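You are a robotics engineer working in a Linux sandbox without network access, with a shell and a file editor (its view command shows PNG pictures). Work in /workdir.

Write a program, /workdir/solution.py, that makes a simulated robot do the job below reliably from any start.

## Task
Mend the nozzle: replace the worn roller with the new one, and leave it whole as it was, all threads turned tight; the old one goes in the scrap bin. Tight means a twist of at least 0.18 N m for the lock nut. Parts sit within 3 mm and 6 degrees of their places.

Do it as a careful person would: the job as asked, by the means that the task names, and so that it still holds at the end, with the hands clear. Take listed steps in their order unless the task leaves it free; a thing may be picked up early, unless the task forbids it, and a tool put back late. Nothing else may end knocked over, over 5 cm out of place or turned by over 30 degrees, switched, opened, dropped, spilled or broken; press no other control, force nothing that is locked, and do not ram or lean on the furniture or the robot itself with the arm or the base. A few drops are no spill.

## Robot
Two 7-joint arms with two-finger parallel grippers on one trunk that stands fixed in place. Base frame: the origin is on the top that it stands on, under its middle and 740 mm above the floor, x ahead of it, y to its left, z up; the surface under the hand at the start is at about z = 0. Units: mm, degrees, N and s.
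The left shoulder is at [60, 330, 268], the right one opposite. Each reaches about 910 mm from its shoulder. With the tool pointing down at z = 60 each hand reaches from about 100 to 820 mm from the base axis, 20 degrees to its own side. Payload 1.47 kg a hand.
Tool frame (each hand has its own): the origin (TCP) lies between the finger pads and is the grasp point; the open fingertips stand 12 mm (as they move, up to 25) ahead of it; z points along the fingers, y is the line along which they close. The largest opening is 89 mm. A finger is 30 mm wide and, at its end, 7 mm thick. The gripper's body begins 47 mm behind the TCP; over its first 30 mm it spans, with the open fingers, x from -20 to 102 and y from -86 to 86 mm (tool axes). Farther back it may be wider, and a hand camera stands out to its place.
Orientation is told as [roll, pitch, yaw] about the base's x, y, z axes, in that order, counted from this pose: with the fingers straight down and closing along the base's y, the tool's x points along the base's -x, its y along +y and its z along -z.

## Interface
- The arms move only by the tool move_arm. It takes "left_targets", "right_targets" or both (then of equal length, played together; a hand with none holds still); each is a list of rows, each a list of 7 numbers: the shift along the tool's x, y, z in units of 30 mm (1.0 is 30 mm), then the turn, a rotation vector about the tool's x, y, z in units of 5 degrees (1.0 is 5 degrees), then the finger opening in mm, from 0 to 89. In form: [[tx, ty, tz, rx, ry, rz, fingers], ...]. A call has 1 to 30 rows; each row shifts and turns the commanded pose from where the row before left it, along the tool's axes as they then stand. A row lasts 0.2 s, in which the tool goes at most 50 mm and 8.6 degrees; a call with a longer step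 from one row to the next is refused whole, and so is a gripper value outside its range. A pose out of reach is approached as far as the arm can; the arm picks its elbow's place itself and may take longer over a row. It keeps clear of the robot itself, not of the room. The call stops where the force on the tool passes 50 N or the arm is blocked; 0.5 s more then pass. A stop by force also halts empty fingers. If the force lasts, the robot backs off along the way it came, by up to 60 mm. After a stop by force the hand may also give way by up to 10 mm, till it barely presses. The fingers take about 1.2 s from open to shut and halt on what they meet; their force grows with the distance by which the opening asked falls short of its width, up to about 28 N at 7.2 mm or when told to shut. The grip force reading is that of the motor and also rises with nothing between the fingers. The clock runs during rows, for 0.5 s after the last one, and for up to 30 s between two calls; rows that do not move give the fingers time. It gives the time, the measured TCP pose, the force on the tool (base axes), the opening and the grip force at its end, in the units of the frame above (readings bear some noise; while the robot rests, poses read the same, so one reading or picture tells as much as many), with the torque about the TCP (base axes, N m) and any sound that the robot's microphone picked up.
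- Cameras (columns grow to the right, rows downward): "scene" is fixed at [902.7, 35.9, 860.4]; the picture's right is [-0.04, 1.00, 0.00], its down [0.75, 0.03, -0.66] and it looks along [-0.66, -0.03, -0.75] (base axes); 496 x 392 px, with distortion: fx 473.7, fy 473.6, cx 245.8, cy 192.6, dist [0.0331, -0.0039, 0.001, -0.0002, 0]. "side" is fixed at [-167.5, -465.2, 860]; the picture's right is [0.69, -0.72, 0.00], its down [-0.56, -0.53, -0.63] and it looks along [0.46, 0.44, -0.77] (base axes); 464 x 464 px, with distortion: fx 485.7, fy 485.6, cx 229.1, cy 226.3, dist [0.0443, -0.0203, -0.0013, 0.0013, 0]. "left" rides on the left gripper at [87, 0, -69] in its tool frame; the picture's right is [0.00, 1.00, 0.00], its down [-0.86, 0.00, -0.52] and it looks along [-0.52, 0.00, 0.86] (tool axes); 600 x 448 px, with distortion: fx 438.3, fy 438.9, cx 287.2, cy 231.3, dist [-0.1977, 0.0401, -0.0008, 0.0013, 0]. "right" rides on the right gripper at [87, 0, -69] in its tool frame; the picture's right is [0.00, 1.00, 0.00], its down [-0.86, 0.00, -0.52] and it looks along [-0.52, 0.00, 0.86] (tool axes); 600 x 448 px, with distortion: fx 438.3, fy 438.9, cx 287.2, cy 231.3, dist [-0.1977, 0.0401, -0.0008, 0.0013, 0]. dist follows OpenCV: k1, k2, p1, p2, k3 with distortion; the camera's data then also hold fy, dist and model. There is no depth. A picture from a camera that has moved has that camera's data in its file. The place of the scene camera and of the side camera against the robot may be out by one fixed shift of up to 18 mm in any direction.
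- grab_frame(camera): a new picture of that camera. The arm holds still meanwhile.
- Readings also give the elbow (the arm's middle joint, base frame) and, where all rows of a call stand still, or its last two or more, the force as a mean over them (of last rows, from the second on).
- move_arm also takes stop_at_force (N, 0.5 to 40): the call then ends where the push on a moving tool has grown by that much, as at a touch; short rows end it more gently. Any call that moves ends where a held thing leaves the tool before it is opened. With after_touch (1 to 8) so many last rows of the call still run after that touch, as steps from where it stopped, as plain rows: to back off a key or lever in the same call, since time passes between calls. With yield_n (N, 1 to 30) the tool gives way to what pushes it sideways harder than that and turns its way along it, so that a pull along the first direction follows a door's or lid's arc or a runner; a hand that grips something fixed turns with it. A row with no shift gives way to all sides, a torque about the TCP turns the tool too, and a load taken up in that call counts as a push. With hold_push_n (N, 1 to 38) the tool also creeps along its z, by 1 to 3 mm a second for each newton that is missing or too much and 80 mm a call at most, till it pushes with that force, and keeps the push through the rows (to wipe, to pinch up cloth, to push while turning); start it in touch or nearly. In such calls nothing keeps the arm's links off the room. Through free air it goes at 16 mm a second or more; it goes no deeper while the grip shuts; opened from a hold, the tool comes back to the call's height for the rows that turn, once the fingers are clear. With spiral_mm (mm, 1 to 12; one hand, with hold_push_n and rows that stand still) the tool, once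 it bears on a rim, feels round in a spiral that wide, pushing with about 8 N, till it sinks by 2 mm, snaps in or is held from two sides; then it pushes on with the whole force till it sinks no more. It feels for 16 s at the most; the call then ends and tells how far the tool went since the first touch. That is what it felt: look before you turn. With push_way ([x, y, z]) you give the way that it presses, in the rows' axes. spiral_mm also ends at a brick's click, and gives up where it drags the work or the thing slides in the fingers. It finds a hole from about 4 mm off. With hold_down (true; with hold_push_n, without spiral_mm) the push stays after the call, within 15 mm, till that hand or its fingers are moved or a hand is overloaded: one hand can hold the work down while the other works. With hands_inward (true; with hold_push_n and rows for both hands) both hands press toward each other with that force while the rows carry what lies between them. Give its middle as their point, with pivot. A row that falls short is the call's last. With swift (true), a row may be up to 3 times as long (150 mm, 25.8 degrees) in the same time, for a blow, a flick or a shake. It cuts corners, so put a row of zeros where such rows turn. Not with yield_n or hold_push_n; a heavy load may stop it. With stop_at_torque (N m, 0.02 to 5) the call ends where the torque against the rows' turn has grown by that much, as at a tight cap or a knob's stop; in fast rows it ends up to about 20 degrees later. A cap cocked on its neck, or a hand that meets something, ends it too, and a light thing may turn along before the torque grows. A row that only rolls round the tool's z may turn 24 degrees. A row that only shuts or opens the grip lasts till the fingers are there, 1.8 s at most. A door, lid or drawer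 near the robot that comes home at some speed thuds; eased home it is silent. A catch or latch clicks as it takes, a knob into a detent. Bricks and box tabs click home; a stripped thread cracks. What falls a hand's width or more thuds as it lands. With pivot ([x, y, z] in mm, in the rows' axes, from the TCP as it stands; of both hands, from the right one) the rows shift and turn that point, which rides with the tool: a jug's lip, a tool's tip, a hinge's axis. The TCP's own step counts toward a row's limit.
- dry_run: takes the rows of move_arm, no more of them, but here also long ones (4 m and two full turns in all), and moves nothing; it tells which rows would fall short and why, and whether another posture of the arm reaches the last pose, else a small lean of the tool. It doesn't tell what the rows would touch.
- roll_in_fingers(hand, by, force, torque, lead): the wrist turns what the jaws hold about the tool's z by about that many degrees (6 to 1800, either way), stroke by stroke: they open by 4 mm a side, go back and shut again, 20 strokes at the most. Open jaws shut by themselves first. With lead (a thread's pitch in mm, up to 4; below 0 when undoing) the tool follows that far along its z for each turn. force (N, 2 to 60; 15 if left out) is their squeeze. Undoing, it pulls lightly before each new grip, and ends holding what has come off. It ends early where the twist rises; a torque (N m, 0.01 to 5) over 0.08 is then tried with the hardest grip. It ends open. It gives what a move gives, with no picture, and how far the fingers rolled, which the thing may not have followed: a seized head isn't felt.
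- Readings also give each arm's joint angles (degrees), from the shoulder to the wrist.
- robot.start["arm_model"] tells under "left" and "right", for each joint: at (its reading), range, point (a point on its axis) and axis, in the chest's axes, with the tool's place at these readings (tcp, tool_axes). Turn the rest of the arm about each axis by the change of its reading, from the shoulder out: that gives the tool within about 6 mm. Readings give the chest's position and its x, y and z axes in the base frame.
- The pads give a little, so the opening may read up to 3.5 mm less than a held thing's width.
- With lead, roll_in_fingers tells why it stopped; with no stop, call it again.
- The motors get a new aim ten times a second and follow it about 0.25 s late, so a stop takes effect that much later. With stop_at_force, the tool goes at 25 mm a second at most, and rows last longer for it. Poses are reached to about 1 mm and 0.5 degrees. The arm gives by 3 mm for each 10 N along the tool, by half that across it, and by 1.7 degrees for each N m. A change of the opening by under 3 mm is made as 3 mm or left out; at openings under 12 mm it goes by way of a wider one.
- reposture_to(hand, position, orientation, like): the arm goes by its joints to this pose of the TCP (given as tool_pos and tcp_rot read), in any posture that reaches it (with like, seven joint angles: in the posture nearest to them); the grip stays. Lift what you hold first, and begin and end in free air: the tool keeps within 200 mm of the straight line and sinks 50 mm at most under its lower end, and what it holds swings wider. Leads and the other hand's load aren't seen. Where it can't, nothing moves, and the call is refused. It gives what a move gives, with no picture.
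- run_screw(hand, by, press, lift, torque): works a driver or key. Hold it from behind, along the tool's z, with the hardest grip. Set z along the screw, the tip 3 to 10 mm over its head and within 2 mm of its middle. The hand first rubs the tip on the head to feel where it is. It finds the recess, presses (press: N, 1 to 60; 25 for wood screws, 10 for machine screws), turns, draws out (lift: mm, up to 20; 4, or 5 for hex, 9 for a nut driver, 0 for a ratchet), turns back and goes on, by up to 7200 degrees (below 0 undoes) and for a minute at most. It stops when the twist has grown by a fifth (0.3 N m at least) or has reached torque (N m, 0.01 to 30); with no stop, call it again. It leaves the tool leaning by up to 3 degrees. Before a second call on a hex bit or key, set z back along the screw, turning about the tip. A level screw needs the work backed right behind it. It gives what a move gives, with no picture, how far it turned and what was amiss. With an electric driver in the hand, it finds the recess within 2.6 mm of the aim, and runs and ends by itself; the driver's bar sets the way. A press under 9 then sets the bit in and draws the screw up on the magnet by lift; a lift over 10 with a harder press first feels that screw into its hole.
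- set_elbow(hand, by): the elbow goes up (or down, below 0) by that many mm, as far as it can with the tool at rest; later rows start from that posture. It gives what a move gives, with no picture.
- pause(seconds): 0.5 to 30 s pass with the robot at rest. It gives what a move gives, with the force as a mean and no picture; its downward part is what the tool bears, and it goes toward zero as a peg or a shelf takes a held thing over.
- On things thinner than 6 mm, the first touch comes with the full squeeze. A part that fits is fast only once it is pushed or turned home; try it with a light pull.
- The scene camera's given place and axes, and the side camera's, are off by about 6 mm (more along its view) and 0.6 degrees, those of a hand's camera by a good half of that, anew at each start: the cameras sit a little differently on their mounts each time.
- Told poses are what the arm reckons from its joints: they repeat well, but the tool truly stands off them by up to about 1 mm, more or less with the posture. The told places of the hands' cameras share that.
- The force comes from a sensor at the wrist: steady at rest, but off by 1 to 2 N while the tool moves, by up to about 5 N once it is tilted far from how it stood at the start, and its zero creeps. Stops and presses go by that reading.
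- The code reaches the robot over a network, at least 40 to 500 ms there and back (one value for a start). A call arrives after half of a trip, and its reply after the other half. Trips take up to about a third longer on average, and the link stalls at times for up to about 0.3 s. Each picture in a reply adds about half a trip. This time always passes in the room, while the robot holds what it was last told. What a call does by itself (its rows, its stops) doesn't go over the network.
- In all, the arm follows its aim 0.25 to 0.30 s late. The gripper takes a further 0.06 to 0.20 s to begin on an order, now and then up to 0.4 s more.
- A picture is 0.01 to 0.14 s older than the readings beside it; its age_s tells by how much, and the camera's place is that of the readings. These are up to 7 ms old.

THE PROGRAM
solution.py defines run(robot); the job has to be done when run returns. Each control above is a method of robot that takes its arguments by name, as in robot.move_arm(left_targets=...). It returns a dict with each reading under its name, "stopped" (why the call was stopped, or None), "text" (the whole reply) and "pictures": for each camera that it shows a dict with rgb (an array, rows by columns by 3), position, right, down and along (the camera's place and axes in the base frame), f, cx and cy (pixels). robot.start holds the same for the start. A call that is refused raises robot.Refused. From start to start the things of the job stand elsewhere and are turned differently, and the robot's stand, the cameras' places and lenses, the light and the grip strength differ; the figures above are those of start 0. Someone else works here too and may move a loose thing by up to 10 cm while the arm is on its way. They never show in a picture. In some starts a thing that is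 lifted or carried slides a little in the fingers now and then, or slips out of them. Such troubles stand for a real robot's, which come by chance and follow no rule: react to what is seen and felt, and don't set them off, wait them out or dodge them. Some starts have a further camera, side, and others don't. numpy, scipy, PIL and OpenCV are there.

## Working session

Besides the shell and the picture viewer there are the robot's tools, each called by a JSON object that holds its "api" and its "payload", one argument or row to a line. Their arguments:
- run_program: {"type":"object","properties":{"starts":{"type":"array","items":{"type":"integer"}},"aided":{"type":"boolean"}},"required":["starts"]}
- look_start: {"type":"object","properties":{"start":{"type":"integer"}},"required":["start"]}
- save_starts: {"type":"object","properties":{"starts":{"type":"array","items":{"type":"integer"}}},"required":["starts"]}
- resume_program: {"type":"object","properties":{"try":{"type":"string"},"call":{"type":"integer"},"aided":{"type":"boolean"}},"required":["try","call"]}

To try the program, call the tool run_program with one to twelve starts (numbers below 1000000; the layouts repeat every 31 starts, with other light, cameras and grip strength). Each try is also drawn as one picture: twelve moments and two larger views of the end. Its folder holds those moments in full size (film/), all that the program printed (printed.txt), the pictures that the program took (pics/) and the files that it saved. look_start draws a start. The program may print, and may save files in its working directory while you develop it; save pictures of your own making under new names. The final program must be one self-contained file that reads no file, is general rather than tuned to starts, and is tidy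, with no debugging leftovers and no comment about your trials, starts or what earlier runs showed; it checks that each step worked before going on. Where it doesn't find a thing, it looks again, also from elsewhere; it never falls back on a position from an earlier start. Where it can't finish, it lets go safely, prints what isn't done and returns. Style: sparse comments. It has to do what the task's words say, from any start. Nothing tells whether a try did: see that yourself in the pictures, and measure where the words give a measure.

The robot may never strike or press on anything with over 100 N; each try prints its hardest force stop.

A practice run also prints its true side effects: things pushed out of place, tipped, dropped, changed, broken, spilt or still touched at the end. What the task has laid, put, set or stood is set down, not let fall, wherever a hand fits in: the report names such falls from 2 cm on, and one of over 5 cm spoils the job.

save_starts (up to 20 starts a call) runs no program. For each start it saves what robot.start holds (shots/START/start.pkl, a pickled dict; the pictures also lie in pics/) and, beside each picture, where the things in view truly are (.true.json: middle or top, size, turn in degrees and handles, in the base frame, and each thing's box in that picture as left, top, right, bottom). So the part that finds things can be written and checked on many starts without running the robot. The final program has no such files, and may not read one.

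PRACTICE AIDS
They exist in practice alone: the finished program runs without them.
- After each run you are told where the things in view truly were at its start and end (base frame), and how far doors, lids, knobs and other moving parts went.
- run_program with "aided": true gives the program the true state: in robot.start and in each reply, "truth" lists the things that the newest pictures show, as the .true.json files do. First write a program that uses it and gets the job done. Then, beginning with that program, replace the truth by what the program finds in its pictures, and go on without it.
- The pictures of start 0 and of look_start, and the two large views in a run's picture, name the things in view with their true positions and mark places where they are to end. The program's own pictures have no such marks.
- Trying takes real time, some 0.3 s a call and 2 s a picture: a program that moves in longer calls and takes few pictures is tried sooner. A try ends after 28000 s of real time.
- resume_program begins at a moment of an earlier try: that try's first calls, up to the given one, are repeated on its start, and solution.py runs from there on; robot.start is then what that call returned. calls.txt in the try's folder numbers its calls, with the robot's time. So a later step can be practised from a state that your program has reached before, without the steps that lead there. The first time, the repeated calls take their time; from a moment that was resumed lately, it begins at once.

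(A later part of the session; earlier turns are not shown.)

```bash
cd /workdir; cat src/hand.py
```

```text
# ---------------------------------------------------------------- the hands

CLEAR_Z, HOVER, REACH = 125.0, 70.0, 660.0
LEAFLET_X, LEAFLET_CLEAR_Z = 440.0, 300.0
EASY_POSTURE = [-34, -35, 0, 130, 0, 85, -34]


def outlook(target, distance, yaw, pitch):
    """The tool pose from which the hand's camera has the target in the middle."""
    frame = pose(yaw=yaw, pitch=pitch) @ DOWN
    return pose(*(target[:3, 3] - (frame @ CAMERA @ pose(z=distance))[:3, 3])) @ frame


def outline(opening):
    """Points on the outside of the gripper, in the tool frame."""
    half = opening / 2
    finger = [(x, half + y, 25) for x in (-15.5, -8, 0, 8, 15.5) for y in (0, 7)]
    finger += [(x, half + y, z) for x in (-7, 7) for y, z in ((14.6, 17), (22, -5), (34, -20))]
    body = [(x, y, -47) for x in (-20, 20, 60, 102) for y in (0, 25)] + [(0, half + 42, -47), (115, 25, -80)]
    body += [(-20, 0, -75), (-20, 45, -75), (-42, 0, -100), (-25, 50, -100)]
    body += [(x, y, z) for x, y in ((-50, 0), (-35, 40), (0, 55), (60, 30)) for z in (-130, -165, -200)]
    points = np.array(finger + body, float)
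    return np.vstack([points, points * [1, -1, 1]])


class Hand(Arm):
    def __init__(self, robot, name):
        super().__init__(robot, name)
        x, y = SHOULDERS[name]
        self.eye = Eye(inv(self.tool) @ camera_frame(robot.start["pictures"][name]))
        self.rest = pose(x + 240, 1.5 * y, 350, 180) @ DOWN
        self.load, self.grip, self.bite, self.stuck = None, None, 0.0, False

    def snap(self):
        return View(self.robot.grab_frame(camera=self.name)["pictures"][self.name], self.eye)

    def stretch(self, frame):
        return apart(frame, pose(*SHOULDERS[self.name]))

    def strain(self, frame):
        """Zero for a pose that the arm takes easily; grows beyond its reach or its joints' ranges."""
        wrist = frame @ pose(z=-247)
        span = math.hypot(self.stretch(wrist) - 76, wrist[2, 3] - 268)
        return (max(abs(self.wrist_turn(frame)[0] - 180) - 155, 0) + max(lean(frame @ DOWN) - 62, 0)
                + max(self.stretch(frame) - REACH, span - 640, 0)
                + max(200 - self.stretch(frame @ pose(z=-150)), 165 - span, 0) / 5)

    def go(self, *goals, **options):
        if self.move(*goals, **options):
            log("heldup", self, goals[-1], np.array(self.read("joint angles")))  #D
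            self.stuck = not self.reply["stopped"]
            raise Setback(f"the {self.name} hand was held up ({self.reply['stopped'] or 'out of reach'})")

    def travel(self, goal, over=CLEAR_Z, **options):
        """Up, across and down."""
        if max(self.aim[0, 3], goal[0, 3]) > LEAFLET_X:
            over = max(over, LEAFLET_CLEAR_Z)
        if self.aim[2, 3] < (CLEAR_Z - 15 if self.stuck else over - 3):
            self.go(at_height(self.aim, over))
        self.unwind()
        self.raise_elbow()
        self.go(*[at_height(goal, over)] * bool(goal[2, 3] < over - 3), goal, **options)

    def unwind(self, limit=110):
        """Brings an arm that has wound itself up back to an easy posture."""
        if self.stuck or abs(self.read("joint angles")[2]) > limit:
            log("unwind", self, np.array(self.read("joint angles")))  #D
            self.move(self.rest)
            self.stuck = False
            self.reposture(self.rest[:3, 3].tolist(), [0, 0, 180], EASY_POSTURE)

    def raise_elbow(self):
        elbow = np.array(self.read("elbow"))[:2] - SHOULDERS[self.name]
        x, y = self.aim[:2, 3] - SHOULDERS[self.name]
        if abs(x * elbow[1] - y * elbow[0]) > 140 * math.hypot(x, y):
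            log("elbow", self, np.array(self.read("elbow")), np.array(self.read("joint angles")))  #D
            self.reply = self.robot.set_elbow(hand=self.name, by=200)
            self.aim = self.tool

    def stand_by(self):
        if np.linalg.norm(self.rest[:3, 3] - self.aim[:3, 3]) > 20:
            self.travel(self.rest, opening=89)

    def close_on(self, name, least, most):
        self.bite = self.fingers(0)
        if not least < self.bite < most:
            raise Setback(f"the fingers missed the {name}")

    @property
    def holds(self):
        return self.opening == 0 and self.width > max(self.bite - 8, 4)

    @property
    def held(self):
        """Where the load is."""
        return self.tool @ inv(self.grip)

    def bear(self, goal, **options):
        """Moves the load to the goal; true if it touched something."""
        stopped = self.move(goal @ self.grip, **options)
        if not self.holds:
            log("slip", self, self.reply["stopped"])  #D
            raise Setback(f"the {self.load.name} slipped out of the fingers")
        return stopped

    def lift(self, over):
        here = self.aim @ inv(self.grip)
        if here[2, 3] < over - 3 and self.bear(at_height(here, over), step=5, stop_at_force=self.load.tug):
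            raise Setback(f"the {self.load.name} is caught")

    def carry(self, goal, over):
        """Lifts the load, gives it the goal's tilt and takes it across to above the goal."""
        self.lift(over)
        tool = goal @ self.grip
        tilted = pose(yaw=heading(self.aim) - heading(tool)) @ tool @ inv(self.grip)
        tilted[:3, 3] = *(self.aim @ inv(self.grip))[:2, 3], over
        if 2 < np.linalg.norm(turn_of(inv(self.held) @ tilted)) < 40:
            self.convey(tilted, over)
        self.convey(goal, over)

    def carry_then_tilt(self, goal, over):
        """Takes the load away from the leaflet, across with the tool upright, and tilts it above the goal."""
        self.lift(over)
        here = self.aim @ inv(self.grip)
        if here[0, 3] > LEAFLET_X:
            self.convey(pose(x=LEAFLET_X - 40 - here[0, 3]) @ here, over, stop_at_force=6)
        for yaw in (self.wrist_turn(self.aim)[0] + self.wrist_turn(goal)[1], heading(goal @ self.grip)):
            upright = pose(yaw=yaw) @ DOWN @ inv(self.grip)
            self.convey(pose(*goal[:3, 3] - upright[:3, 3]) @ upright, over)
        self.convey(goal, over, stop_at_force=10)

    def convey(self, place, over, **options):
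        if self.bear(at_height(place, over), step=self.load.pace, turn=7, **options):
            log("convey", self, np.array(self.read("joint angles")), self.reply["stopped"])  #D
            raise Setback(f"the {self.load.name} was held up on its way")

    def lower(self, goal, force=3.0):
        """Lowers the load till it touches; gives its height above the goal."""
        gap = self.held[2, 3] - goal[2, 3]
        self.bear(raised(goal, gap), step=10, turn=3)
        self.bear(raised(goal, -5), step=max(2.0, (gap + 6) / 30), stop_at_force=force)
        return self.held[2, 3] - goal[2, 3]

    def thread_on(self, goal, tolerance):
        """Lowers the load onto the studs, feeling round for them where it lands beside."""
        gap = self.lower(goal, 3.5)
        log("plate" if tolerance > 3 else "set", gap, self)  #D
        if gap > tolerance:
            self.adrift = not self.play([[0] * 7] * 10, hold_push_n=6, spiral_mm=4)
            log("spiral", self.held[2, 3] - goal[2, 3], self)  #D
        return self.held[2, 3] < goal[2, 3] + tolerance

    def release(self):
        if self.load:
            self.load.place, self.load = self.held, None
        self.fingers(min(self.width + 6, 89))
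        self.go(self.aim @ pose(z=-35), step=12)
```

```bash
cd /workdir; cat src/job.py; cat tools/log.py
```

```text
# ---------------------------------------------------------------- the job

NUT_GRIP = pose(-5, 0, 20) @ DOWN
STROKE_Z, TIGHT, TIGHT_ENOUGH, FALLEN = 73.5, 0.26, 0.21, 25
OVERVIEWS = (("right", -330, 180), ("left", 330, 180), ("left", 0, 180), ("left", 520, 180), ("right", -520, 180),
             ("right", -450, 90), ("right", -250, 270), ("left", 450, 270), ("left", 250, 90))

# Boxes are (x from, x to, y from, y to, top).
NOZZLE_BOXES = [(-130, 40, -137, 137, 20), (-107, -103, -124, 124, 52), (-33, -29, -124, 124, 52),
                (-107, -29, -124, -100, 52), (-107, -29, 100, 124, 52), (-29, 22, -112, 112, 37),
                (-22, 22, -128, -108, 50), (-22, 22, 108, 128, 50), (19, 85, -18, 18, 53),
                (-6, 6, -82, -70, STUD_TOP), (-6, 6, 70, 82, STUD_TOP)]
FIXED_BOXES = [(-60, 62, -50, 50, 900), (0, 122, 268, 392, 300), (0, 122, -392, -268, 300), (738, 999, -999, 999, 900)]
LEAFLET_STEPS = ((0, 30), (11, 60), (22, 100), (36, 150), (54, 200), (72, 265))


class Part:
    def __init__(self, name, find, shape, boxes, room, widths=None, stands=0.0, distance=280, pace=30, tug=10):
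        self.name, self.find, self.shape, self.boxes, self.room = name, find, shape, boxes, room
        self.widths, self.stands, self.distance, self.pace, self.tug = widths, stands, distance, pace, tug
        self.place = self.view = None

    @property
    def footing(self):
        """The frame of its boxes, which stand upright however the part lies."""
        return self.place if lean(self.place) < FALLEN else pose(*self.place[:3, 3], heading(self.place))

    @property
    def middle(self):
        x0, x1, y0, y1, top = self.boxes[0]
        return self.footing @ pose((x0 + x1) / 2, (y0 + y1) / 2, top / 2)

    def hides(self, view, place):
        """Whether what shows at that place in the view is this part."""
        if self.place is None:
            return False
        point = view.onto(view.project(place[None, :3, 3]), self.middle[2, 3])
        return covers(self.footing, self.boxes[0], point)[0] < 4


def leaflet_boxes(foot, half_width, depth):
    return [(foot, (x, depth - x, -half_width, half_width, top)) for x, top in LEAFLET_STEPS]


def covers(frame, box, points):
    """How far each point is outside the box; below zero within it."""
    x, y, z = apply(inv(frame), points).T
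    return np.max([box[0] - x, x - box[1], box[2] - y, y - box[3], z - box[4]], axis=0)


def crossing(views, places):
    """The point nearest to the lines of sight to the places."""
    rays = [place[:3, 3] - view.frame[:3, 3] for view, place in zip(views, places)]
    across = [1.0001 * np.eye(3) - np.outer(ray, ray) / (ray @ ray) for ray in rays]
    return np.linalg.solve(sum(across), sum(a @ place[:3, 3] for a, place in zip(across, places)))


def roller_grip(offset, tilt=0.0, flip=0, height=15.0):
    """The camera looks along the roller from the end that the grip is offset toward."""
    return pose(pitch=tilt) @ pose(yaw=flip) @ pose(0, -offset, height, 90) @ DOWN


def stray_nut_grip(slant, yaw=0, pitch=-18, clearance=0.7, aside=0):
    """A grip on a nut that lies at that slant, with the fingertips just above what it lies on."""
    offset = (2 if pitch < 0 else -3 - pitch / 7) if slant > 135 else -3
    tool = pose(yaw=yaw, pitch=pitch) @ pose(offset + aside, 0, 21) @ DOWN
    tool = raised(tool, max(clearance - nut_height(slant) - apply(tool, outline(36))[:, 2].min(), 0))
    return pose(pitch=slant) @ tool


class Job:
    def __init__(self, robot):
        self.hands = {name: Hand(robot, name) for name in SHOULDERS}
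        self.troubles = (Setback, robot.Refused, np.linalg.LinAlgError)
        self.nozzle, self.bare = None, np.zeros(len(CELLS), bool)
        self.leaflet, self.blocked, self.reserved, self.failed_grips = [], [], [], []
        roller = [(-21, 21, -ROLLER_HALF, ROLLER_HALF, 21)], (-50, 50, -128, 128), (33, 45), 20.0
        self.plate = Part("sole plate", find_plate, plate_shape,
                          [(-111, -25, -124, 124, PLATE_Z), (-25, 19, -108, 108, SHELF_Z), (-7, 7, -19, 19, 54)],
                          (-121, 29, -134, 134), (11, 17), -DECK_Z)
        self.nuts = [Part("lock nut", find_nuts, nut_shape, [(-13, 13, -13, 13, 13)],
                          (-44, 44, -38, 38), (15, 28), NUT_STANDS, pace=14, tug=3.5) for _ in range(2)]
        self.new = Part("new roller", find_new_roller, drum_shape, *roller)
        self.worn = Part("worn roller", find_worn_roller, worn_shape, *roller)
        self.bin = Part("scrap bin", find_bin, bin_shape, [(-BIN_X, BIN_X, -BIN_Y, BIN_Y, BIN_Z)],
                        (-BIN_X, BIN_X, -BIN_Y, BIN_Y), distance=400)
        self.parts = [self.plate, *self.nuts, self.new, self.worn, self.bin]

    # ---- room to move

    def hand_for(self, *places):
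        return self.use(min(self.hands.values(), key=lambda hand: max(map(hand.stretch, places))))

    def use(self, hand):
        for other in self.hands.values():
            if other is not hand:
                other.stand_by()
        return hand

    def others(self, but):
        return [part for part in self.parts if part is not but and part.place is not None]

    def obstacles(self, but=None):
        return ([(np.eye(4), box) for box in FIXED_BOXES] + [(self.nozzle, box) for box in NOZZLE_BOXES]
                + self.leaflet + [(part.footing, box) for part in self.others(but) for box in part.boxes])

    def gap(self, points, but=None):
        return min(covers(where, box, points).min() for where, box in self.obstacles(but))

    def cost(self, hand, frame, opening, but=None, margin=8.0):
        """Zero for a tool pose within reach and with a margin to everything around."""
        points = apply(frame, outline(opening))
        gap = self.gap(points, but)
        return max(margin - gap, 0) + 4 * max(-gap, -3 - points[:, 2].min(), 0) + hand.strain(frame)

    def spots(self, part):
        """Free patches of table, each with a penalty for being far off, not seen to be bare or needed otherwise."""
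        def cells(boxes):
            return np.any([covers(where, box, CELLS) <= 0 for where, box in boxes], axis=0)

        needed = [(other.footing, (*other.room, 99)) for other in self.others(part)] + self.reserved
        doubt = (6.0 * ~self.bare + 12 * cells(needed) + 1e6 * cells(self.obstacles(part) + self.blocked)).reshape(CELL_ROWS, -1)
        doubt[[0, -1]] = doubt[:, [0, -1]] = 1e6
        x0, x1, y0, y1 = part.room
        spots = []
        for yaw, size in ((0, (y1 - y0, x1 - x0)), (90, (x1 - x0, y1 - y0))):
            cost = cv2.boxFilter(doubt, -1, [round(side / CELL) | 1 for side in size], normalize=False).ravel()
            cost += np.linalg.norm(CELLS[:, :2] - part.middle[:2, 3], axis=1) + yaw
            for _ in range(20):
                cell = CELLS[cost.argmin()]
                spot = pose(*cell, yaw) @ pose(-(x0 + x1) / 2, 0, part.stands)
                spots += [(spot, cost.min() / 40)] * bool(cost.min() < 1e6)
                cost[np.linalg.norm(CELLS - cell, axis=1) < 60] = 1e7
        if not spots:
            raise Setback(f"there is no room to put the {part.name} down")
        return spots

    # ---- looking

    def overview(self):
        for name, y, yaw in OVERVIEWS:
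            hand = self.use(self.hands[name])
            hand.travel(pose(365, y, 398, yaw, 9) @ DOWN, over=398, opening=89)
            yield hand.snap()

    def outlooks(self, hand, part):
        """Poses that show the part's place along up to four clearly different, free lines of sight."""
        def trouble(frame):
            hidden = self.gap(apply(frame @ CAMERA, np.outer(np.arange(-90, -10, 5), [0, 0, 1]))
                              + part.middle[:3, 3] - (frame @ CAMERA)[:3, 3], part)
            return (20 * self.cost(hand, frame, 89, margin=25) + 20 * np.clip(10 - hidden, 0, 20)
                    + abs(hand.wrist_turn(frame)[0] - hand.wrist_turn(hand.aim)[0]))

        frames = [(outlook(part.middle, farther * part.distance, yaw, pitch), penalty) for yaw in range(0, 360, 15)
                  for farther, pitch, penalty in ((1, 8, 0), (1.4, 8, 250), (1, 30, 300), (1.2, 50, 350))]
        chosen = []
        for frame, _ in sorted(frames, key=lambda f: trouble(f[0]) + f[1]):
            if (all(lean(inv(frame @ CAMERA) @ other @ CAMERA) > 21 for other in chosen)
                    and self.cost(hand, frame, 89, margin=10) < 4):
                chosen.append(frame)
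        return chosen[:4]

    def sightings(self, part, view):
        alike = [other for other in (*self.nuts, self.new) if part in self.nuts and other is not part]
        return [place for place in part.find(view) if not any(other.hides(view, place) for other in alike)]

    def locate(self, part):
        """Measures the part from two sides; where it isn't any more, searches the whole table."""
        last, refuted = part.place, []
        if last is not None and self.measure(part):
            return part.place
        self.measure_leaflet()
        for view in self.overview():
            for place in self.sightings(part, view):
                log("hint", part.name, place)  #D
                if all(apart(place, other) > 40 for other in refuted):
                    part.place = place
                    if self.measure(part):
                        return part.place
                    refuted.append(place)
        part.place = last
        raise Setback(f"the {part.name} is not to be seen")

    def measure(self, part, again=True):
        hand, before = self.hand_for(part.place), part.place
        views, places = [], []
        for frame in self.outlooks(hand, part):
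            try:
                hand.travel(frame, opening=89)
            except Setback:
                if hand.stuck:
                    continue
                raise
            view = hand.snap()
            found = self.sightings(part, view)
            if not found:
                log("unseen", part.name, hand)  #D
                continue
            views, places = views[-1:] + [view], places[-1:] + [min(found, key=lambda place: apart(place, before))]
            if len(views) == 2:
                middle = crossing(views, places)
                if part in self.nuts:
                    place, score = fit_nut(views, middle)
                else:
                    guesses = [pose(*(middle - place[:3, 3])) @ place for place in (*places, before)]
                    place, score = max((fit(views, part.shape, guess, LEVEL) for guess in guesses), key=lambda f: f[1])
                log("loc", part.name, place, score, view)  #D
                drawn = place[0, 3] > LEAFLET_X + 20 and place[2, 3] > part.stands + 12
                if score > 0.55 and not drawn:
                    part.place, part.view = place, view
                    return True
        if again and places and apart(places[-1], before) > 40:
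            part.place = places[-1]
            return self.measure(part, again=False)
        return False

    def measure_shell(self, hand):
        for yaw in (180, 150, 210):
            hand.travel(outlook(self.nozzle @ pose(-60, 0, RIM_Z), 270, yaw, 25), opening=89)
            place, score = fit([hand.snap()], shell_shape, self.nozzle, FLAT)
            log("shell", place, score)  #D
            if score > 0.7:
                self.nozzle = place
                return
        raise Setback("the open nozzle is not to be seen")

    def measure_leaflet(self):
        """Until it is measured, the leaflet is taken to stand anywhere behind the nozzle."""
        hand = self.hand_for(self.nozzle)
        hand.travel(outlook(self.nozzle @ pose(170), 520, 180, 43), opening=89)
        for foot in find_leaflet(hand.snap(), self.nozzle):
            log("leaflet", foot, foot @ pose(96))  #D
            self.leaflet = leaflet_boxes(foot, 214, 196)

    def survey(self):
        sought, seen = (self.plate, self.bin, self.new), {}
        for count, view in enumerate(self.overview()):
            self.bare |= bare_table(view)
            seen.update({part: view for part in sought if part.find(view)})
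            if count >= 2 and len(seen) == len(sought):
                break
        if self.plate not in seen:
            raise Setback("the nozzle is not to be seen")
        place = find_plate(seen.pop(self.plate))[0]
        self.nozzle = pose(*place[:2, 3], 0, heading(place))
        for hand in self.hands.values():
            self.calibrate(self.use(hand))
        for part, view in seen.items():
            part.place = next(iter(part.find(view)), None)
        self.leaflet = leaflet_boxes(self.nozzle @ pose(115), 900, 500)
        self.plate.place, self.worn.place = self.nozzle, self.nozzle @ SEAT
        for nut, side in zip(self.nuts, (-1, 1)):
            nut.place = self.nozzle @ pose(0, side * STUD_Y, NUT_SEATED)
        self.reserved = [(self.plate_berth()[1], (*self.plate.room, 99))]
        return True

    def calibrate(self, hand):
        """Finds how the camera sits on the hand, from the sole plate seen all round."""
        middle = self.nozzle @ pose(-37, 0, 200)
        stop = hand.wrist_turn(middle)[1]
        frames = [pose(*middle[:3, 3], stop + turn) for turn in (90, 180, 270)]
        frames += [pose(*apply(self.nozzle, (-25, y, 140)), stop + 270) for y in (-60, 60)]
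        views = []
        for frame in frames:
            hand.travel(frame @ DOWN, opening=89)
            views.append(hand.snap())
        place, score = fit(views, plate_shape, self.nozzle, (10, 10, 0.01, 0.01, 0.01, 2), (16, 10, 6, 3, 2), True)
        log("cal", hand.name, place, score, hand.eye.mount)  #D
        if score < 0.7:
            hand.eye.mount = np.eye(4)
            raise Setback("the sole plate can't be measured")
        self.nozzle = place
        for view in views:
            self.bare |= bare_table(view)

    # ---- handling

    def grip_cost(self, hand, part, tool, opening, margin=8.0):
        """Grows with the lack of room, and with the failed tries that were like this one."""
        failures = sum(apart(tool, old) < 15 and np.linalg.norm(turn_of(inv(old) @ tool)) < 17 for old in self.failed_grips)
        return self.cost(hand, tool, opening, part, margin) + 15 * failures

    def best_grip(self, hand, part, grips, opening):
        return min(grips, key=lambda g: self.grip_cost(hand, part, part.place @ g[0], opening) + g[1])[0]

    def approach(self, hand, part, grip, opening):
        """Hovers over the grip and makes sure that the part is still there."""
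        hand.travel(part.place @ grip @ pose(z=-HOVER), opening=opening)
        view = hand.snap()
        place, score = fit([view], part.shape, part.place, (3, 3, 3, 0.01, 0.01, 1))
        log("hover", part.name, place[:3, 3] - part.place[:3, 3], score)  #D
        if score < 0.45 or apart(place, part.place) > 6:
            raise Setback(f"the {part.name} has moved")
        camera = view.frame[2, 3]
        part.place = view.nearer(place, (camera - part.place[2, 3]) / (camera - place[2, 3]))
< truncated lines 298-478 >
        hand.move(raised(hand.aim, -1.2), rest=2)
        log("press", tool @ DOWN, way, hand)  #D
        hand.move(way @ inv(middle) @ hand.aim, step=2, stop_at_force=8)
        log("drag", hand)  #D
        hand.move(raised(hand.aim, 30), step=10)

    def fetch_nut(self, nut):
        """Brings a stray nut into the open, and turns it as far upright as one grip allows."""
        def cost(hand, opening, place, grip, penalty):
            tool = place @ grip
            return self.grip_cost(hand, nut, tool, opening, 12) + penalty + hand.stretch(tool) / 100 - opening / 2

        if nut.place[0, 3] > LEAFLET_X - 20:
            self.measure_leaflet()
        if len(self.failed_grips) % 3 == 2:
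            return self.drag(nut)
        ways = [(hand, opening, *way) for way in self.stray_grips(nut) for hand in self.hands.values() for opening in (30, 36)]
        hand, opening, nut.place, grip, _ = min(ways, key=lambda way: cost(*way))
        log("fetch", lean(nut.place), nut.place @ grip @ DOWN, opening, cost(hand, opening, nut.place, grip, 0))  #D
        self.use(hand).stand_by()
        hand.unwind(50)
        self.pick(hand, nut, grip, opening, short=8)
        if abs(hand.grip[2, 1]) > 0.5:
            spun = [pose(yaw=spin) @ hand.grip for spin in range(-60, 61, 5)]
            hand.grip = min(spun, key=lambda grip: lean(nut.place @ grip @ DOWN))
        self.park(hand, stray=True)

    def take_off_nut(self, nut, side):
        came_off = not self.on_stud(nut, side)
        try:
            if self.locate(nut)[2, 3] < 25:
                return True
        except Setback:
            if came_off:  # it may lie behind a roller, and is sought again when it is needed
                return True
            raise
        if not self.on_stud(nut, side):
            return self.fetch_nut(nut)
        hand = self.hand_for(nut.place)
        self.unscrew(hand, nut, side)
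        self.park(hand)

    def set_on_stud(self, hand, nut, side):
        self.pick_nut(hand, nut)
        goal = self.stud(side) @ pose(z=NUT_LOOSE, yaw=270)
        hand.carry(goal, self.headroom(hand, goal))
        view = self.check_grip(hand, nut_shape, (4, 0.3, 3, 0.3, 5, 0.01))
        stud, score = fit([view], stud_shape, self.stud(side), FLAT)
        log("stud", stud[:2, 3] - self.stud(side)[:2, 3], score)  #D
        if score > 0.4:
            goal = self.stud(side, stud) @ pose(z=NUT_LOOSE, yaw=270)
        if not hand.thread_on(goal, 3):
            raise Setback("the lock nut doesn't find its stud")
        nut.place, hand.load = goal, None
        hand.fingers(31)
        hand.move(raised(hand.aim, 25), step=12)

    def twist(self, hand):
        lever = (hand.tool[:3, 3] - apply(hand.tool, (-5, 0, 0))) / 1000
        return hand.read("torque")[2] + np.cross(lever, hand.force)[2]

    def tighten(self, hand, nut, side):
        """Runs the nut down, then turns it on in small steps; gives the twist that it took."""
        stud = self.reach_nut(hand, nut, side, 270)
        for stroke in range(22):
            if self.turn(hand, 180, 8, 1.0 if stroke < 3 else 0.5, stop_at_torque=0.1):
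                self.retake(hand, stud, 270)
                idle, twists = self.twist(hand), []
                for count in range(24):
                    self.turn(hand, 5, 2, rest=2)
                    twists.append(self.twist(hand) - idle)
                    if max(twists) > TIGHT or (count > 4 and max(twists) < 0.06):
                        break
                log("twists", stroke, idle, np.array(twists) * 100)  #D
                if max(twists) > TIGHT_ENOUGH:
                    hand.release()
                    return max(twists)
            self.retake(hand, stud, 270)
        raise Setback("the lock nut doesn't turn tight")

    def put_on_nut(self, nut, side):
        place = self.locate(nut)
        in_the_open = lean(place) < FALLEN and self.gap(place[None, :3, 3], nut) > 28
        if not in_the_open and not self.on_stud(nut, side):
            return self.fetch_nut(nut)
        hand = self.hand_for(place, self.stud(side))
        if not self.on_stud(nut, side):
            self.set_on_stud(hand, nut, side)
        self.tighten(hand, nut, side)
        return self.locate(nut)[2, 3] < NUT_SEATED + 1.5

    # ---- the sole plate

    def plate_berth(self):
        """The hand and the spot that suit the sole plate best."""
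        def cost(hand, spot, far):
            stretch = max(hand.stretch(spot), hand.stretch(self.plate.place))
            return far + stretch / 40 + max(stretch - REACH, 0)

        ways = [(hand, *spot) for spot in self.spots(self.plate) for hand in self.hands.values()]
        return min(ways, key=lambda way: cost(*way))[:2]

    def pick_plate(self, hand, goal):
        grips = [pose(0, 0, 64.5, yaw) @ DOWN for yaw in (90, 270)]
        grips = [(grip, hand.strain(goal @ grip) + abs(hand.wrist_turn(goal @ grip)[0] - 180) / 90) for grip in grips]
        self.pick(hand, self.plate, self.best_grip(hand, self.plate, grips, 18), 18)

    def park_plate(self):
        self.reserved = []
        hand, spot = self.plate_berth()
        self.pick_plate(self.use(hand), spot)
        self.park(hand)

    def take_off_plate(self):
        place = self.locate(self.plate)
        if place[2, 3] < 10 - DECK_Z and lean(place) < 5:
            return True
        self.park_plate()

    def put_on_plate(self):
        place = self.locate(self.plate)
        if apart(place, self.nozzle) < 3 and abs(place[2, 3]) < 1.5 and lean(place) < 1.2:
            self.nozzle = pose(*place[:2, 3], 0, heading(place))
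            return True
        if place[2, 3] > 20 - DECK_Z and apart(place, self.nozzle) < 200:
            return self.park_plate()
        hand = self.hand_for(place, self.nozzle)
        self.measure_shell(hand)
        self.pick_plate(hand, self.nozzle)
        goal = self.nozzle @ pose(x=1.6)  # so that its step passes the rim
        hand.carry(goal, 42)
        self.check_grip(hand, held_plate_shape, (0.5, 6, 5, 4, 0.5, 0.5))
        if not hand.thread_on(goal, 5):
            raise Setback("the sole plate doesn't find its studs")
        hand.release()

    # ---- the rollers

    def feel_in(self, hand, goal):
        """Gets the fingers down between roller and walls; the torque tells which of them has landed on a rim."""
        for _ in range(12):
            hand.move(at_height(goal, RIM_Z + 19), step=3, stop_at_force=5, rest=2)
            force, torque = hand.force, np.array(hand.read("torque"))
            hand.move(at_height(goal, hand.tool[2, 3] - 5), step=2, rest=2)
            log("feel", hand)  #D
            side = np.sign((hand.read("torque") - torque) @ goal[:3, 0])
            if hand.force[2] - force[2] < 3:
                hand.move(goal, step=3, stop_at_force=10)
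                if hand.tool[2, 3] < goal[2, 3] + 6:
                    return
            hand.move(at_height(goal, hand.tool[2, 3] + 2.5))
            goal = goal @ pose(y=0.6 * side)
        raise Setback("the fingers can't get at the worn roller")

    def scrap_worn_roller(self):
        scrap, place = self.locate(self.bin), self.locate(self.worn)
        scrap = pose(*scrap[:2, 3], 0, wrapped(heading(scrap), 180))
        x, y, z = (inv(scrap) @ place)[:3, 3]
        if abs(x) < BIN_X - 20 and abs(y) < 35 and z < BIN_FLOOR + 30:
            return True
        hand = self.hand_for(place, scrap)
        grips = [(roller_grip(offset, 0, flip, 16), abs(offset) / 15) for offset in range(-60, 61, 15) for flip in (0, 180)]
        if covers(self.nozzle, (-103, -33, -40, 40, RIM_Z), place[None, :3, 3])[0] < 0:
            grip = min(grips, key=lambda g: hand.strain(place @ g[0]) + g[1])[0]
            self.approach(hand, self.worn, grip, 41)
            self.feel_in(hand, self.worn.place @ grip)
            self.take(hand, self.worn)
        else:
            self.pick(hand, self.worn, self.best_grip(hand, self.worn, grips, 52), 52, short=5)
        log("worn", hand)  #D
        goal = min((scrap @ pose(z=BIN_FLOOR + 20, yaw=yaw) for yaw in (0, 180)),
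                   key=lambda goal: abs(hand.wrist_turn(goal @ hand.grip)[0] - 180))
        hand.lift(105)
        self.check_grip(hand, worn_shape, (0.5, 0.5, 4, 8, 0.01, 0.5))
        hand.carry(goal, 105)
        self.check_grip(hand, worn_shape, (0.5, 0.5, 4, 8, 0.01, 0.5))
        gap = hand.lower(goal)
        log("bin", gap, hand)  #D
        if gap > 10:
            raise Setback("the worn roller doesn't go into the bin")
        hand.release()

    def put_in_new_roller(self):
        new, seat = self.new, self.nozzle @ SEAT
        place = self.locate(new)
        if np.linalg.norm(place[:3, 3] - seat[:3, 3]) < 3.5 and abs(place[:3, 1] @ seat[:3, 1]) > math.cos(0.03):
            return True
        square = squared(new.view, place)
        roll = turn_of(inv(place) @ square)[1]
        log("roll", roll)  #D
        hand = self.hand_for(place, seat)
        if abs(roll) < 4 and apart(place, seat) > 60:
            self.measure_shell(hand)
        tilt = roll if abs(roll) < 4 else np.clip(roll / 2, -15, 15)
        grips = [(roller_grip(offset, tilt, flip, 15 + abs(tilt) / 8), abs(offset - 30) / 20)
                 for offset in range(-75, 76, 15) for flip in (0, 180)]
        grip = self.best_grip(hand, new, grips, 52)
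        self.pick(hand, new, grip, 52, short=6)
        hand.grip = pose(pitch=-roll) @ hand.grip
        if hand.grip[1, 0] > 0:
            hand.grip = pose(yaw=180) @ hand.grip
        log("grip", hand.grip)  #D
        if abs(roll) < 4 and hand.grip[1, 3] < -10:
            self.insert(hand)
        else:
            self.park(hand)

    def insert(self, hand):
        """Sets one end block into its slot, holds it against the end wall and lays the other in."""
        seat = min((self.nozzle @ SEAT @ pose(yaw=yaw) for yaw in (0, 180)),
                   key=lambda seat: abs(hand.wrist_turn(seat @ hand.grip)[0] - 180))

        def slanted(push, depth, tilt):
            corner = pose(0, ROLLER_HALF + push, RIM_Z - SEAT[2, 3], roll=-tilt)
            return seat @ corner @ pose(0, -ROLLER_HALF, 15 - depth)

        hand.carry(slanted(-3.5, 0, 5), 100)
        self.check_grip(hand, drum_shape, (0.5, 6, 4, 4, 0.01, 0.5))
        gap = hand.lower(raised(slanted(-3.5, 8, 5), 5), 5)
        log("low end", gap + 5, hand)  #D
        if gap > -2:
            raise Setback("the new roller doesn't find its slot")
        hand.bear(slanted(-3.5, 8, 5), rest=2)
        idle = hand.force
        for push in np.arange(1.0, 15, 1.5):
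            hand.bear(slanted(push, 8, 5), step=1.5, rest=2)
            if (idle - hand.force) @ seat[:3, 1] > 6:
                break
        log("pushed", push, hand)  #D
        hand.bear(slanted(push, 8, 0), turn=1, step=3, stop_at_force=8, rest=2)
        log("level", hand)  #D
        hand.bear(slanted(push - 1, 13.5, 0), step=3, stop_at_force=12, rest=2)
        log("down", hand)  #D
        hand.release()

    # ---- the whole

    def steps(self):
        nuts = list(zip(self.nuts, (-1, 1), ("right", "left")))
        return [("looking the nozzle over", self.survey, ()),
                *[(f"taking off the {name} lock nut", self.take_off_nut, (nut, side)) for nut, side, name in nuts],
                ("taking off the sole plate", self.take_off_plate, ()),
                ("scrapping the worn roller", self.scrap_worn_roller, ()),
                ("putting in the new roller", self.put_in_new_roller, ()),
                ("putting back the sole plate", self.put_on_plate, ()),
                *[(f"tightening the {name} lock nut", self.put_on_nut, (nut, side)) for nut, side, name in nuts]]

    def achieve(self, step, arguments):
        """A step acts on what it sees, and is repeated till it reports its goal as reached."""
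        for _ in range(TRIES):
            try:
                if step(*arguments):
                    return True
            except self.troubles as trouble:
                print(f"Setback: {trouble}.")
                self.recover()
        return False

    def withdraw(self):
        for hand in self.hands.values():
            hand.deadline = math.inf
        self.recover()
        for hand in self.hands.values():
            with contextlib.suppress(*self.troubles):
                hand.stand_by()


def run(robot):
    job = Job(robot)
    steps = job.steps()
    try:
        while steps and job.achieve(*steps[0][1:]):
            mark(job, steps[0][0])  #D
            steps.pop(0)
    except OutOfTime:
        print("Out of time.")
    finally:
        job.withdraw()
    print("Not done: " + ", ".join(step[0] for step in steps) + "." if steps else "The nozzle is mended.")


def log(*items):
    out = []
    j = lambda v, n=1: " ".join("%g" % round(float(x), n) for x in np.ravel(v))
    for item in items:
        if isinstance(item, Hand):
            out.append(f"[{item.name[0]} t{item.reply['t']:.0f} p {j(item.read('tool_pos'))} F {j(item.force, 0)} T {j(item.read('torque'), 2)} w{item.width}{' STOP' if item.reply['stopped'] else ''}]")
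        elif isinstance(item, View):
            continue
        elif isinstance(item, np.ndarray) and item.shape == (4, 4):
            out.append(f"<{j(item[:3, 3])} / {j(Rotation.from_matrix(item[:3, :3]).as_euler('xyz', degrees=True))}>")
        elif isinstance(item, np.ndarray):
            out.append(f"({j(item)})")
        elif isinstance(item, (float, np.floating)):
            out.append("%g" % round(item, 2))
        else:
            out.append(str(item))
    with open("log.txt", "a") as f:
        f.write(" ".join(out) + "\n")


import builtins, warnings
warnings.simplefilter("ignore")
def print(*a):
    log("!!", *a)
    builtins.print(*a)


import pickle
CALLS = [0]
class Counting:
    def __init__(self, robot): self._r = robot
    def __getattr__(self, k):
        v = getattr(self._r, k)
        if k in ("start", "Refused") or not callable(v): return v
        def f(*a, **kw):
            CALLS[0] += 1
            return v(*a, **kw)
        return f
def mark(job, name):
    log("==", name, max(h.reply["t"] for h in job.hands.values()), "call", CALLS[0])
    pickle.dump(dict(nozzle=job.nozzle, bare=np.packbits(job.bare), blocked=job.blocked, leaflet=job.leaflet, parts=[(p.place, None) for p in job.parts],
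                     eyes={n: (h.eye.mount, h.eye.gain) for n, h in job.hands.items()}), open(f"state_{CALLS[0]}.pkl", "wb"))
def restore(robot, data):
    s = pickle.loads(data); job = Job(robot)
    job.nozzle, job.bare, job.blocked = s["nozzle"], np.unpackbits(s["bare"])[:len(CELLS)].astype(bool), s["blocked"]
    job.leaflet = s.get("leaflet") or leaflet_boxes(job.nozzle @ pose(115), 900, 500)
    for p, (a, b) in zip(job.parts, s["parts"]): p.place = a
    for n, h in job.hands.items(): h.eye.mount, h.eye.gain = s["eyes"][n]
    return job
_run = run
def run(robot):
    _run(Counting(robot))
```

```bash
cd /workdir; sed -n 290,485p src/job.py
```

```text
        hand.travel(part.place @ grip @ pose(z=-HOVER), opening=opening)
        view = hand.snap()
        place, score = fit([view], part.shape, part.place, (3, 3, 3, 0.01, 0.01, 1))
        log("hover", part.name, place[:3, 3] - part.place[:3, 3], score)  #D
        if score < 0.45 or apart(place, part.place) > 6:
            raise Setback(f"the {part.name} has moved")
        camera = view.frame[2, 3]
        part.place = view.nearer(place, (camera - part.place[2, 3]) / (camera - place[2, 3]))

    def pick(self, hand, part, grip, opening, short=3.0):
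        self.failed_grips.append(part.place @ grip)
        self.approach(hand, part, grip, opening)
        goal = part.place @ grip
        if hand.move(goal, step=3, stop_at_force=4):
            hand.move(raised(hand.aim, 0.7))
        log("pick", part.name, hand, goal[2, 3])  #D
        if hand.tool[2, 3] > goal[2, 3] + short:
            raise Setback(f"the fingers can't get at the {part.name}")
        self.take(hand, part)
        self.failed_grips.clear()

    def take(self, hand, part):
        hand.close_on(part.name, *part.widths)
        centred = pose(y=(inv(hand.tool) @ part.place)[1, 3])
        hand.load, hand.grip = part, inv(part.place) @ hand.tool @ centred

    def check_grip(self, hand, shape, slack):
        """Looks whether the load has slid or tipped in the fingers, and allows for it."""
        view = hand.snap()
        fits = []
        for tip in (0, -10, 10, -20, 20):
            guess = view.tool @ pose(z=18, pitch=tip) @ pose(z=-18) @ inv(hand.grip)
            place, score = fit([view], shape, guess, slack, (30, 16, 8, 4, 2))
            log("held", hand.load.name, hand.grip @ inv(view.tool) @ place, score)  #D
            fits.append((score - 0.08 * bool(tip), place))
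            if fits[-1][0] > 0.4:
                break
        score, place = max(fits, key=lambda f: f[0])
        if score < 0.27:
            raise Setback(f"the {hand.load.name} doesn't sit right in the fingers")
        slid = hand.grip @ inv(view.tool) @ place
        if np.linalg.norm(slid[:3, 3]) > 2.5 or np.linalg.norm(turn_of(slid)) > 1.5:
            hand.grip = inv(place) @ view.tool
        return view

    def ways_down(self, hand, spot):
        """The poses that the load may take on a spot, each with a penalty."""
        part = hand.load
        if part in self.nuts and lean(part.place) > FALLEN:
            return self.ways_upright(hand, spot)
        step = 360 if part is self.plate else 15 if part in self.nuts else 180
        goals = [spot @ pose(yaw=yaw) for yaw in range(0, 360, step)]
        return [(goal, abs(hand.wrist_turn(goal @ hand.grip)[0] - hand.wrist_turn(hand.aim)[0]) / 90) for goal in goals]

    def ways_upright(self, hand, spot):
        """Slants from which a fallen nut settles nearer to upright. The arm tilts best sideways, far from the trunk."""
        ways = []
        for yaw, slant in itertools.product(range(0, 360, 30), (0, 13, 46, 90, 103, 180)):
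            goal = at_height(spot, nut_height(slant)) @ pose(yaw=yaw, pitch=-slant)
            tool = goal @ hand.grip
            tilt = lean(tool @ DOWN)
            if tilt < 70:
                awkward = abs(abs(hand.wrist_turn(tool)[0] - 180) - 75) / 20 + max(280 - (tool @ pose(z=-247))[0, 3], 0) / 8
                next_grip = self.cost(hand, goal @ stray_nut_grip(slant), 36, hand.load, 15) if slant > FALLEN else 0
                ways.append((goal, slant / 5 + next_grip + awkward * (0.3 + tilt / 60)))
        return ways

    def park(self, hand, stray=False):
        """Sets the load down on a free spot nearby."""
        part = hand.load
        for _ in range(3):
            ways = [(self.cost(hand, goal @ hand.grip, hand.bite + 7, part, 16 if stray else 8) + penalty + far, goal, spot)
                    for spot, far in self.spots(part) for goal, penalty in self.ways_down(hand, spot)]
            cost, goal, spot = min(ways, key=lambda way: way[0])
            if stray:
                hand.carry_then_tilt(goal, part.stands + BIN_Z + 8)
            else:
                hand.carry(goal, self.headroom(hand, goal))
            gap = hand.lower(goal)
            log("park", part.name, gap, hand, goal, cost, lean(hand.tool @ DOWN), np.array(hand.read("joint angles")))  #D
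            if gap < 10:
                return hand.release()
            self.blocked.append((spot, (*np.multiply(part.room, 0.5), 99)))
        raise Setback(f"the {part.name} can't be put down")

    def headroom(self, hand, goal):
        """The height at which the load clears the bin or, for a nut that stays close by, the nozzle."""
        close_by = hand.load in self.nuts and max(apart(hand.held, self.nozzle), apart(goal, self.nozzle)) < 200
        return hand.load.stands + (PLATE_Z if close_by else BIN_Z) + 7

    def recover(self):
        """Leaves both hands empty and above the work."""
        for hand in self.hands.values():
            if hand.load and hand.holds:
                with contextlib.suppress(*self.troubles):
                    self.park(hand, stray=hand.load in self.nuts)
            if hand.load and hand.holds:
                hand.move(at_height(hand.aim, 28), step=4, stop_at_force=4)
            if hand.load:
                hand.load.place, hand.load = at_height(hand.held, min(hand.held[2, 3], hand.load.stands + 20)), None
            if hand.opening == 0:
                hand.fingers(min(hand.width + 7, 89))
            if hand.aim[2, 3] < CLEAR_Z:
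                hand.move(at_height(hand.aim, CLEAR_Z), step=5, stop_at_force=15)

    # ---- the nuts

    def stud(self, side, at=None):
        frame = self.nozzle @ pose(0, side * STUD_Y)
        return frame if at is None else pose(*at[:2, 3], 0, heading(frame))

    def on_stud(self, nut, side):
        return apart(nut.place, self.stud(side)) < 5 and nut.place[2, 3] < NUT_LOOSE + 3

    def retake(self, hand, stud, yaw):
        """Opens, swings back above the plate's step and takes the nut afresh."""
        grip = stud @ pose(z=STROKE_Z, yaw=yaw) @ pose(-5) @ DOWN
        back = (hand.wrist_turn(hand.aim)[0] - hand.wrist_turn(grip)[0]) / 8
        rows = [[0] * 6, [0] * 6, [0, 0, hand.aim[2, 3] - STROKE_Z - 11, 0, 0, 0], [0] * 6]
        rows += [[0, 0, 0, 0, 0, back]] * 8 * (abs(back) > 1)
        if hand.play([row + [31] for row in rows], pivot=[-5, 0, 0]):
            raise Setback("the hand was held up over the lock nut")
        hand.go(grip, step=6)
        hand.close_on("lock nut", 22, 28)

    def turn(self, hand, angle, rows, sink=0.0, rest=0, **options):
        return hand.play([[0, 0, sink / rows, 0, 0, angle / rows, 0]] * rows + [[0] * 7] * rest,
                         pivot=[-5, 0, 0], **options)

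    def reach_nut(self, hand, nut, side, yaw):
        nut.place = at_height(self.stud(side, nut.place), nut.place[2, 3])
        self.approach(hand, nut, pose(yaw=yaw) @ NUT_GRIP, 33)
        stud = self.stud(side, nut.place)
        hand.move(stud @ pose(z=STROKE_Z + 1, yaw=yaw) @ pose(-5) @ DOWN, step=3, stop_at_force=4)
        if hand.tool[2, 3] > STROKE_Z + 4:
            raise Setback("the fingers can't get at the lock nut")
        hand.close_on(nut.name, *nut.widths)
        return stud

    def unscrew(self, hand, nut, side):
        stud = self.reach_nut(hand, nut, side, 90)
        strokes = round(2 * (NUT_LOOSE - nut.place[2, 3]))
        for stroke in range(26):
            if self.turn(hand, -180, 8, -0.5):
                raise Setback("the hand was held up while undoing the lock nut")
            if stroke >= strokes:
                nut.place = at_height(stud, NUT_LOOSE + 0.5)
                grip = inv(nut.place) @ hand.tool
                free = not hand.move(raised(hand.aim, 5), step=0.7, stop_at_force=3)
                log("pull", stroke, hand)  #D
                if free:
                    hand.load, hand.grip = nut, grip
                    return
            self.retake(hand, stud, 90)
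        raise Setback("the lock nut won't come off")

    def pick_nut(self, hand, nut):
        nut.place = pose(*nut.place[:3, 3])
        grips = [(pose(yaw=yaw) @ NUT_GRIP, abs(wrapped(yaw - 270)) / 90) for yaw in range(0, 360, 15)]
        self.pick(hand, nut, self.best_grip(hand, nut, grips, 36), 36)
        hand.grip = pose(yaw=-heading(hand.grip)) @ hand.grip

    def stray_grips(self, nut):
        """For a nut lying anyhow: its place with y across the wheel, a grip on it and that grip's penalty."""
        slant, (x, y, z) = lean(nut.place), nut.place[:3, 3]
        slant = 0 if slant < FALLEN else 180 if slant > 180 - FALLEN else slant
        on_table = z < nut_height(slant) + 4
        if slant % 180:
            yaws = [(math.degrees(math.atan2(*-nut.place[1::-1, 2])), turn) for turn in range(0, 360, 90)]
        else:
            yaws = [(yaw, 0) for yaw in range(0, 360, 15)]
        styles = [(0 if slant else 7, -18), (4, 0), (6, 20)]
        styles += [(12, 55)] if on_table else [(4 + high, 0, high, aside) for high in (2, 9, 13) for aside in (-9, 0, 14)]
        for (yaw, turn), (penalty, *style) in itertools.product(yaws, styles):
            place = pose(x, y, nut_height(slant) if on_table else z, yaw, -slant)
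            yield place, stray_nut_grip(slant, turn, *style), penalty + 4 * bool(turn)

    def drag(self, nut):
        """Presses lightly on a hemmed-in nut with the shut fingertips, and draws it toward more room."""
        hand, middle = self.hand_for(nut.place), pose(*nut.place[:3, 3])
        rim = [(13 * math.cos(angle), 13 * math.sin(angle), -4) for angle in np.arange(0, 6.3, 0.5)]
        ways = [middle @ pose(yaw=yaw) @ pose(x=20) @ pose(yaw=-yaw) for yaw in range(0, 360, 20)]
        way = max(ways, key=lambda way: sum(min(self.gap(apply(way, np.multiply(rim, share)), nut), 6) for share in (0, 1)))
        top = 25 + nut_height(180 - lean(nut.place))
        tools = [middle @ pose(yaw=yaw) @ pose(4, 0, top) @ DOWN for yaw in range(0, 360, 15)]
        tool = min(tools, key=lambda tool: self.grip_cost(hand, nut, tool, 0))
        self.failed_grips.append(tool)
        hand.travel(raised(tool, 30), opening=0)
        hand.move(raised(tool, 5), raised(tool, -6), step=2, stop_at_force=2)
        hand.move(raised(hand.aim, -1.2), rest=2)
        log("press", tool @ DOWN, way, hand)  #D
        hand.move(way @ inv(middle) @ hand.aim, step=2, stop_at_force=8)
        log("drag", hand)  #D
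        hand.move(raised(hand.aim, 30), step=10)

    def fetch_nut(self, nut):
```

```bash
cd /workdir; cat tools/show.sh; cat tools/show2.sh; ls tools; ls runs | tail -15; grep -n "" runs/037_start46/log.txt | sed -n 40,110p | cut -c1-220
```

```text
#!/bin/bash
grep -v "^cal\|^elbow\|^pull\|^hover" /workdir/runs/$1/log.txt | sed 's/lock nut/nut/g; s/stopped in row.*//' | cut -c1-${2:-190}
#!/bin/bash
grep -v "^cal\|^elbow\|^pull\|^hover\|^leaflet\|^unwind\|^== " /workdir/runs/$1/log.txt | sed 's/ F [-0-9 .]* T [-0-9 .]* w/ w/; s/lock nut/nut/g; s/stopped in row.*//; s/Setback: //; s/\.0\b//g' | cut -c1-${2:-140}
base.py
build.sh
cal0.npy
cam.py
dbg.py
drops.py
ik.py
lib.py
log.py
mont.py
shelf.py
show.sh
show2.sh
sub.py
summ.py
034_start25
035_start25
036_start25
037_start38
037_start46
037_start51
037_start52
037_start53
037_start54
037_start55
037_start56
037_start57
037_start59
037_start60
037_start61
40:bin -0.54 [l t489 p 265.8 394.9 43.9 F -0 0 -0 T -0.1 -0.05 -0.01 w39.5 STOP]
41:loc scrap bin <265.3 394.5 -2.6 / -0.1 0 -0> 0.82
42:loc worn roller <265.6 392.7 26.9 / -0.3 0 0.1> 0.91
43:== scrapping the worn roller 501.4 call 239
44:elbow [l t501 p 298.1 385.7 215.5 F -1 1 0 T -0.09 -0.1 -0.02 w88.5] (-160.8 431.8 439.9) (18.8 -63.5 -29.2 161.4 -25.6 71.7 -5.8)
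45:loc new roller <266.3 -304.5 20.9 / -0.4 -0 -5.3> 0.72
46:roll 3.13
47:shell <352.3 67.4 0 / -0 0 -0.7> 1
48:elbow [r t512 p 270.4 70.1 220.8 F 0 0 0 T 0.01 0 0.01 w88.5] (-131.9 -225.1 469.1) (-15.3 -49.3 75.5 130.5 32.5 54.3 42.3)
49:hover new roller (0.3 1.9 -0.3) 0.77
50:pick new roller [r t525 p 272.5 -242.3 36.4 F -0 -0 0 T 0.04 0 0 w51.4] 35.82
51:grip <0.1 -60.2 16.1 / -179.8 -0 -89.9>
52:held new roller <0.1 -0.4 0.7 / -0.2 0 0> 0.63
53:low end 0.76 [r t540 p 284.6 128.6 91 F 0 0 -1 T 0.07 0.01 0 w39.5]
54:pushed 4 [r t546 p 283.9 126.5 93.9 F -0 8 -1 T 0.44 0.05 0.06 w39.5]
55:level [r t548 p 283.9 129.5 79.7 F 0 0 -2 T 0.12 0 0 w39.5 STOP]
56:down [r t550 p 284.2 130 72.7 F -0 7 1 T -0.06 0.03 0.16 w39.5]
57:loc new roller <283.5 69 34.9 / -0.6 0.1 179.6> 0.78
58:== putting in the new roller 564 call 273
59:elbow [l t567 p 144.7 90.3 170.7 F -0 0 1 T -0.02 -0.03 -0.01 w88.5] (-181.9 366 437.1) (18.1 -61.2 52 156.4 36.8 76 84.1)
60:loc sole plate <188.8 67.7 -34.8 / -0.2 0 0.3> 1
61:shell <351.7 68.6 0 / -0 0 -0.1> 1
62:hover sole plate (0.7 -0.6 0.9) 0.81
63:pick sole plate [l t584 p 188.7 68.2 30.1 F -0 0 0 T -0.04 -0.07 0 w17.5] 29.75
64:!! Setback: the fingers missed the sole plate.
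65:unseen sole plate [l t596 p 143.8 91 170.9 F -0 1 1 T -0.07 -0.04 -0.02 w88.9]
66:loc sole plate <184.8 -2.1 -35.3 / 0.1 -0 2.5> 1
67:elbow [l t604 p 155.9 76.7 169.6 F -1 -1 0 T 0.11 -0.13 -0.03 w88.9] (200.1 520 448.9) (114.8 -56.6 -63.1 153.9 -20.2 66.4 -86.8)
68:shell <351.5 68 -0 / -0 0 -0.4> 1
69:elbow [l t611 p 271.5 69.3 220.8 F -1 2 0 T -0.19 -0.1 -0.1 w88.9] (-184.9 301 434.1) (3.1 -61.7 54.2 154.3 35.1 55.7 28.9)
70:hover sole plate (0.8 -0.1 1.5) 0.8
71:pick sole plate [l t623 p 185 -2.1 29.3 F -0 0 1 T -0.03 -0.05 0 w17.5] 29.19
72:held sole plate <-0.1 -0.1 1.7 / -0.1 0 -0> 0.83
73:plate 14.69 [l t636 p 353.1 67.2 79.5 F -0 0 -0 T -0.05 -0.13 0 w14.0 STOP]
74:spiral -2.21 [l t655 p 353 69.9 62.6 F -1 1 5 T -0.11 -0.17 1.29 w14.7]
75:rebased [l t658 p 350.5 70.1 62.7 F -0 -1 -2 T -0.04 -0.04 0.05 w19.2]
76:loc sole plate <351.3 70.3 6.9 / 0.2 0 -0.6> 1
77:hover sole plate (-1 0.9 -2.1) 0.8
78:pick sole plate [l t673 p 349.8 69.9 79 F 1 1 0 T -0.03 -0.09 0.03 w18.5] 71.4
79:!! Setback: the fingers can't get at the sole plate.
80:loc sole plate <349.9 69.5 6.8 / 0.1 0 -0.5> 1
81:hover sole plate (-1 -0.6 -1.8) 0.7
82:pick sole plate [l t691 p 350.7 69.7 79.5 F -0 0 1 T -0.03 -0.06 0 w17.8] 71.26
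83:!! Setback: the fingers can't get at the sole plate.
84:loc sole plate <349.5 69.4 5.3 / -0.2 -0 -0.5> 0.94
85:hover sole plate (-0.8 1.4 -1.8) 0.75
86:pick sole plate [l t709 p 349.5 69.3 78.7 F 0 0 1 T -0.03 -0.01 0.01 w18.5] 69.77
87:!! Setback: the fingers can't get at the sole plate.
88:loc sole plate <350 70 6.3 / 0.3 0 -0.4> 1
89:hover sole plate (-1.3 -1 -2.4) 0.69
90:pick sole plate [l t727 p 350.3 69 79.3 F -0 0 1 T -0.02 -0.04 0.01 w18.5] 70.78
91:!! Setback: the fingers can't get at the sole plate.
92:loc sole plate <349.2 69.6 5.2 / -0.1 0 -0.5> 0.89
93:hover sole plate (-0.1 1.4 -1.6) 0.79
94:pick sole plate [l t745 p 349 69.2 79.8 F 0 0 1 T -0.01 -0.08 0 w17.5] 69.68
95:!! Setback: the fingers can't get at the sole plate.
96:loc sole plate <349.2 70.2 6.3 / 0.1 0 -0.3> 1
97:hover sole plate (-1.4 -0.7 -1.9) 0.67
98:pick sole plate [l t762 p 349 69.6 78.9 F -0 0 1 T -0.02 -0.04 0.02 w18.5] 70.84
99:!! Setback: the fingers can't get at the sole plate.
100:loc sole plate <348.6 70.1 6 / -0.4 0 -0.2> 0.87
101:hover sole plate (-0.5 0.8 -2.2) 0.76
102:pick sole plate [l t780 p 348.3 70.7 78.7 F 1 1 0 T -0.05 -0.1 -0.01 w17.8] 70.49
103:!! Setback: the fingers can't get at the sole plate.
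104:loc sole plate <348.4 70.4 6 / 0 0 -0.1> 0.94
105:hover sole plate (-1.4 -1 -2) 0.69
106:pick sole plate [l t798 p 348.5 70.5 79.1 F 4 1 1 T -0.07 -0.16 0.07 w18.9] 70.55
107:!! Setback: the fingers can't get at the sole plate.
108:loc sole plate <349.9 70.3 -1.4 / -0.1 -0 -0.1> 0.99
109:== putting back the sole plate 804.9 call 388
110:elbow [r t558 p 300.1 -495.6 349.7 F 1 -0 0 T 0.04 0.07 0 w88.9] (-105 -453.1 483) (28.1 -51.6 -36.6 126.7 -28.2 97.9 -0.7)
```

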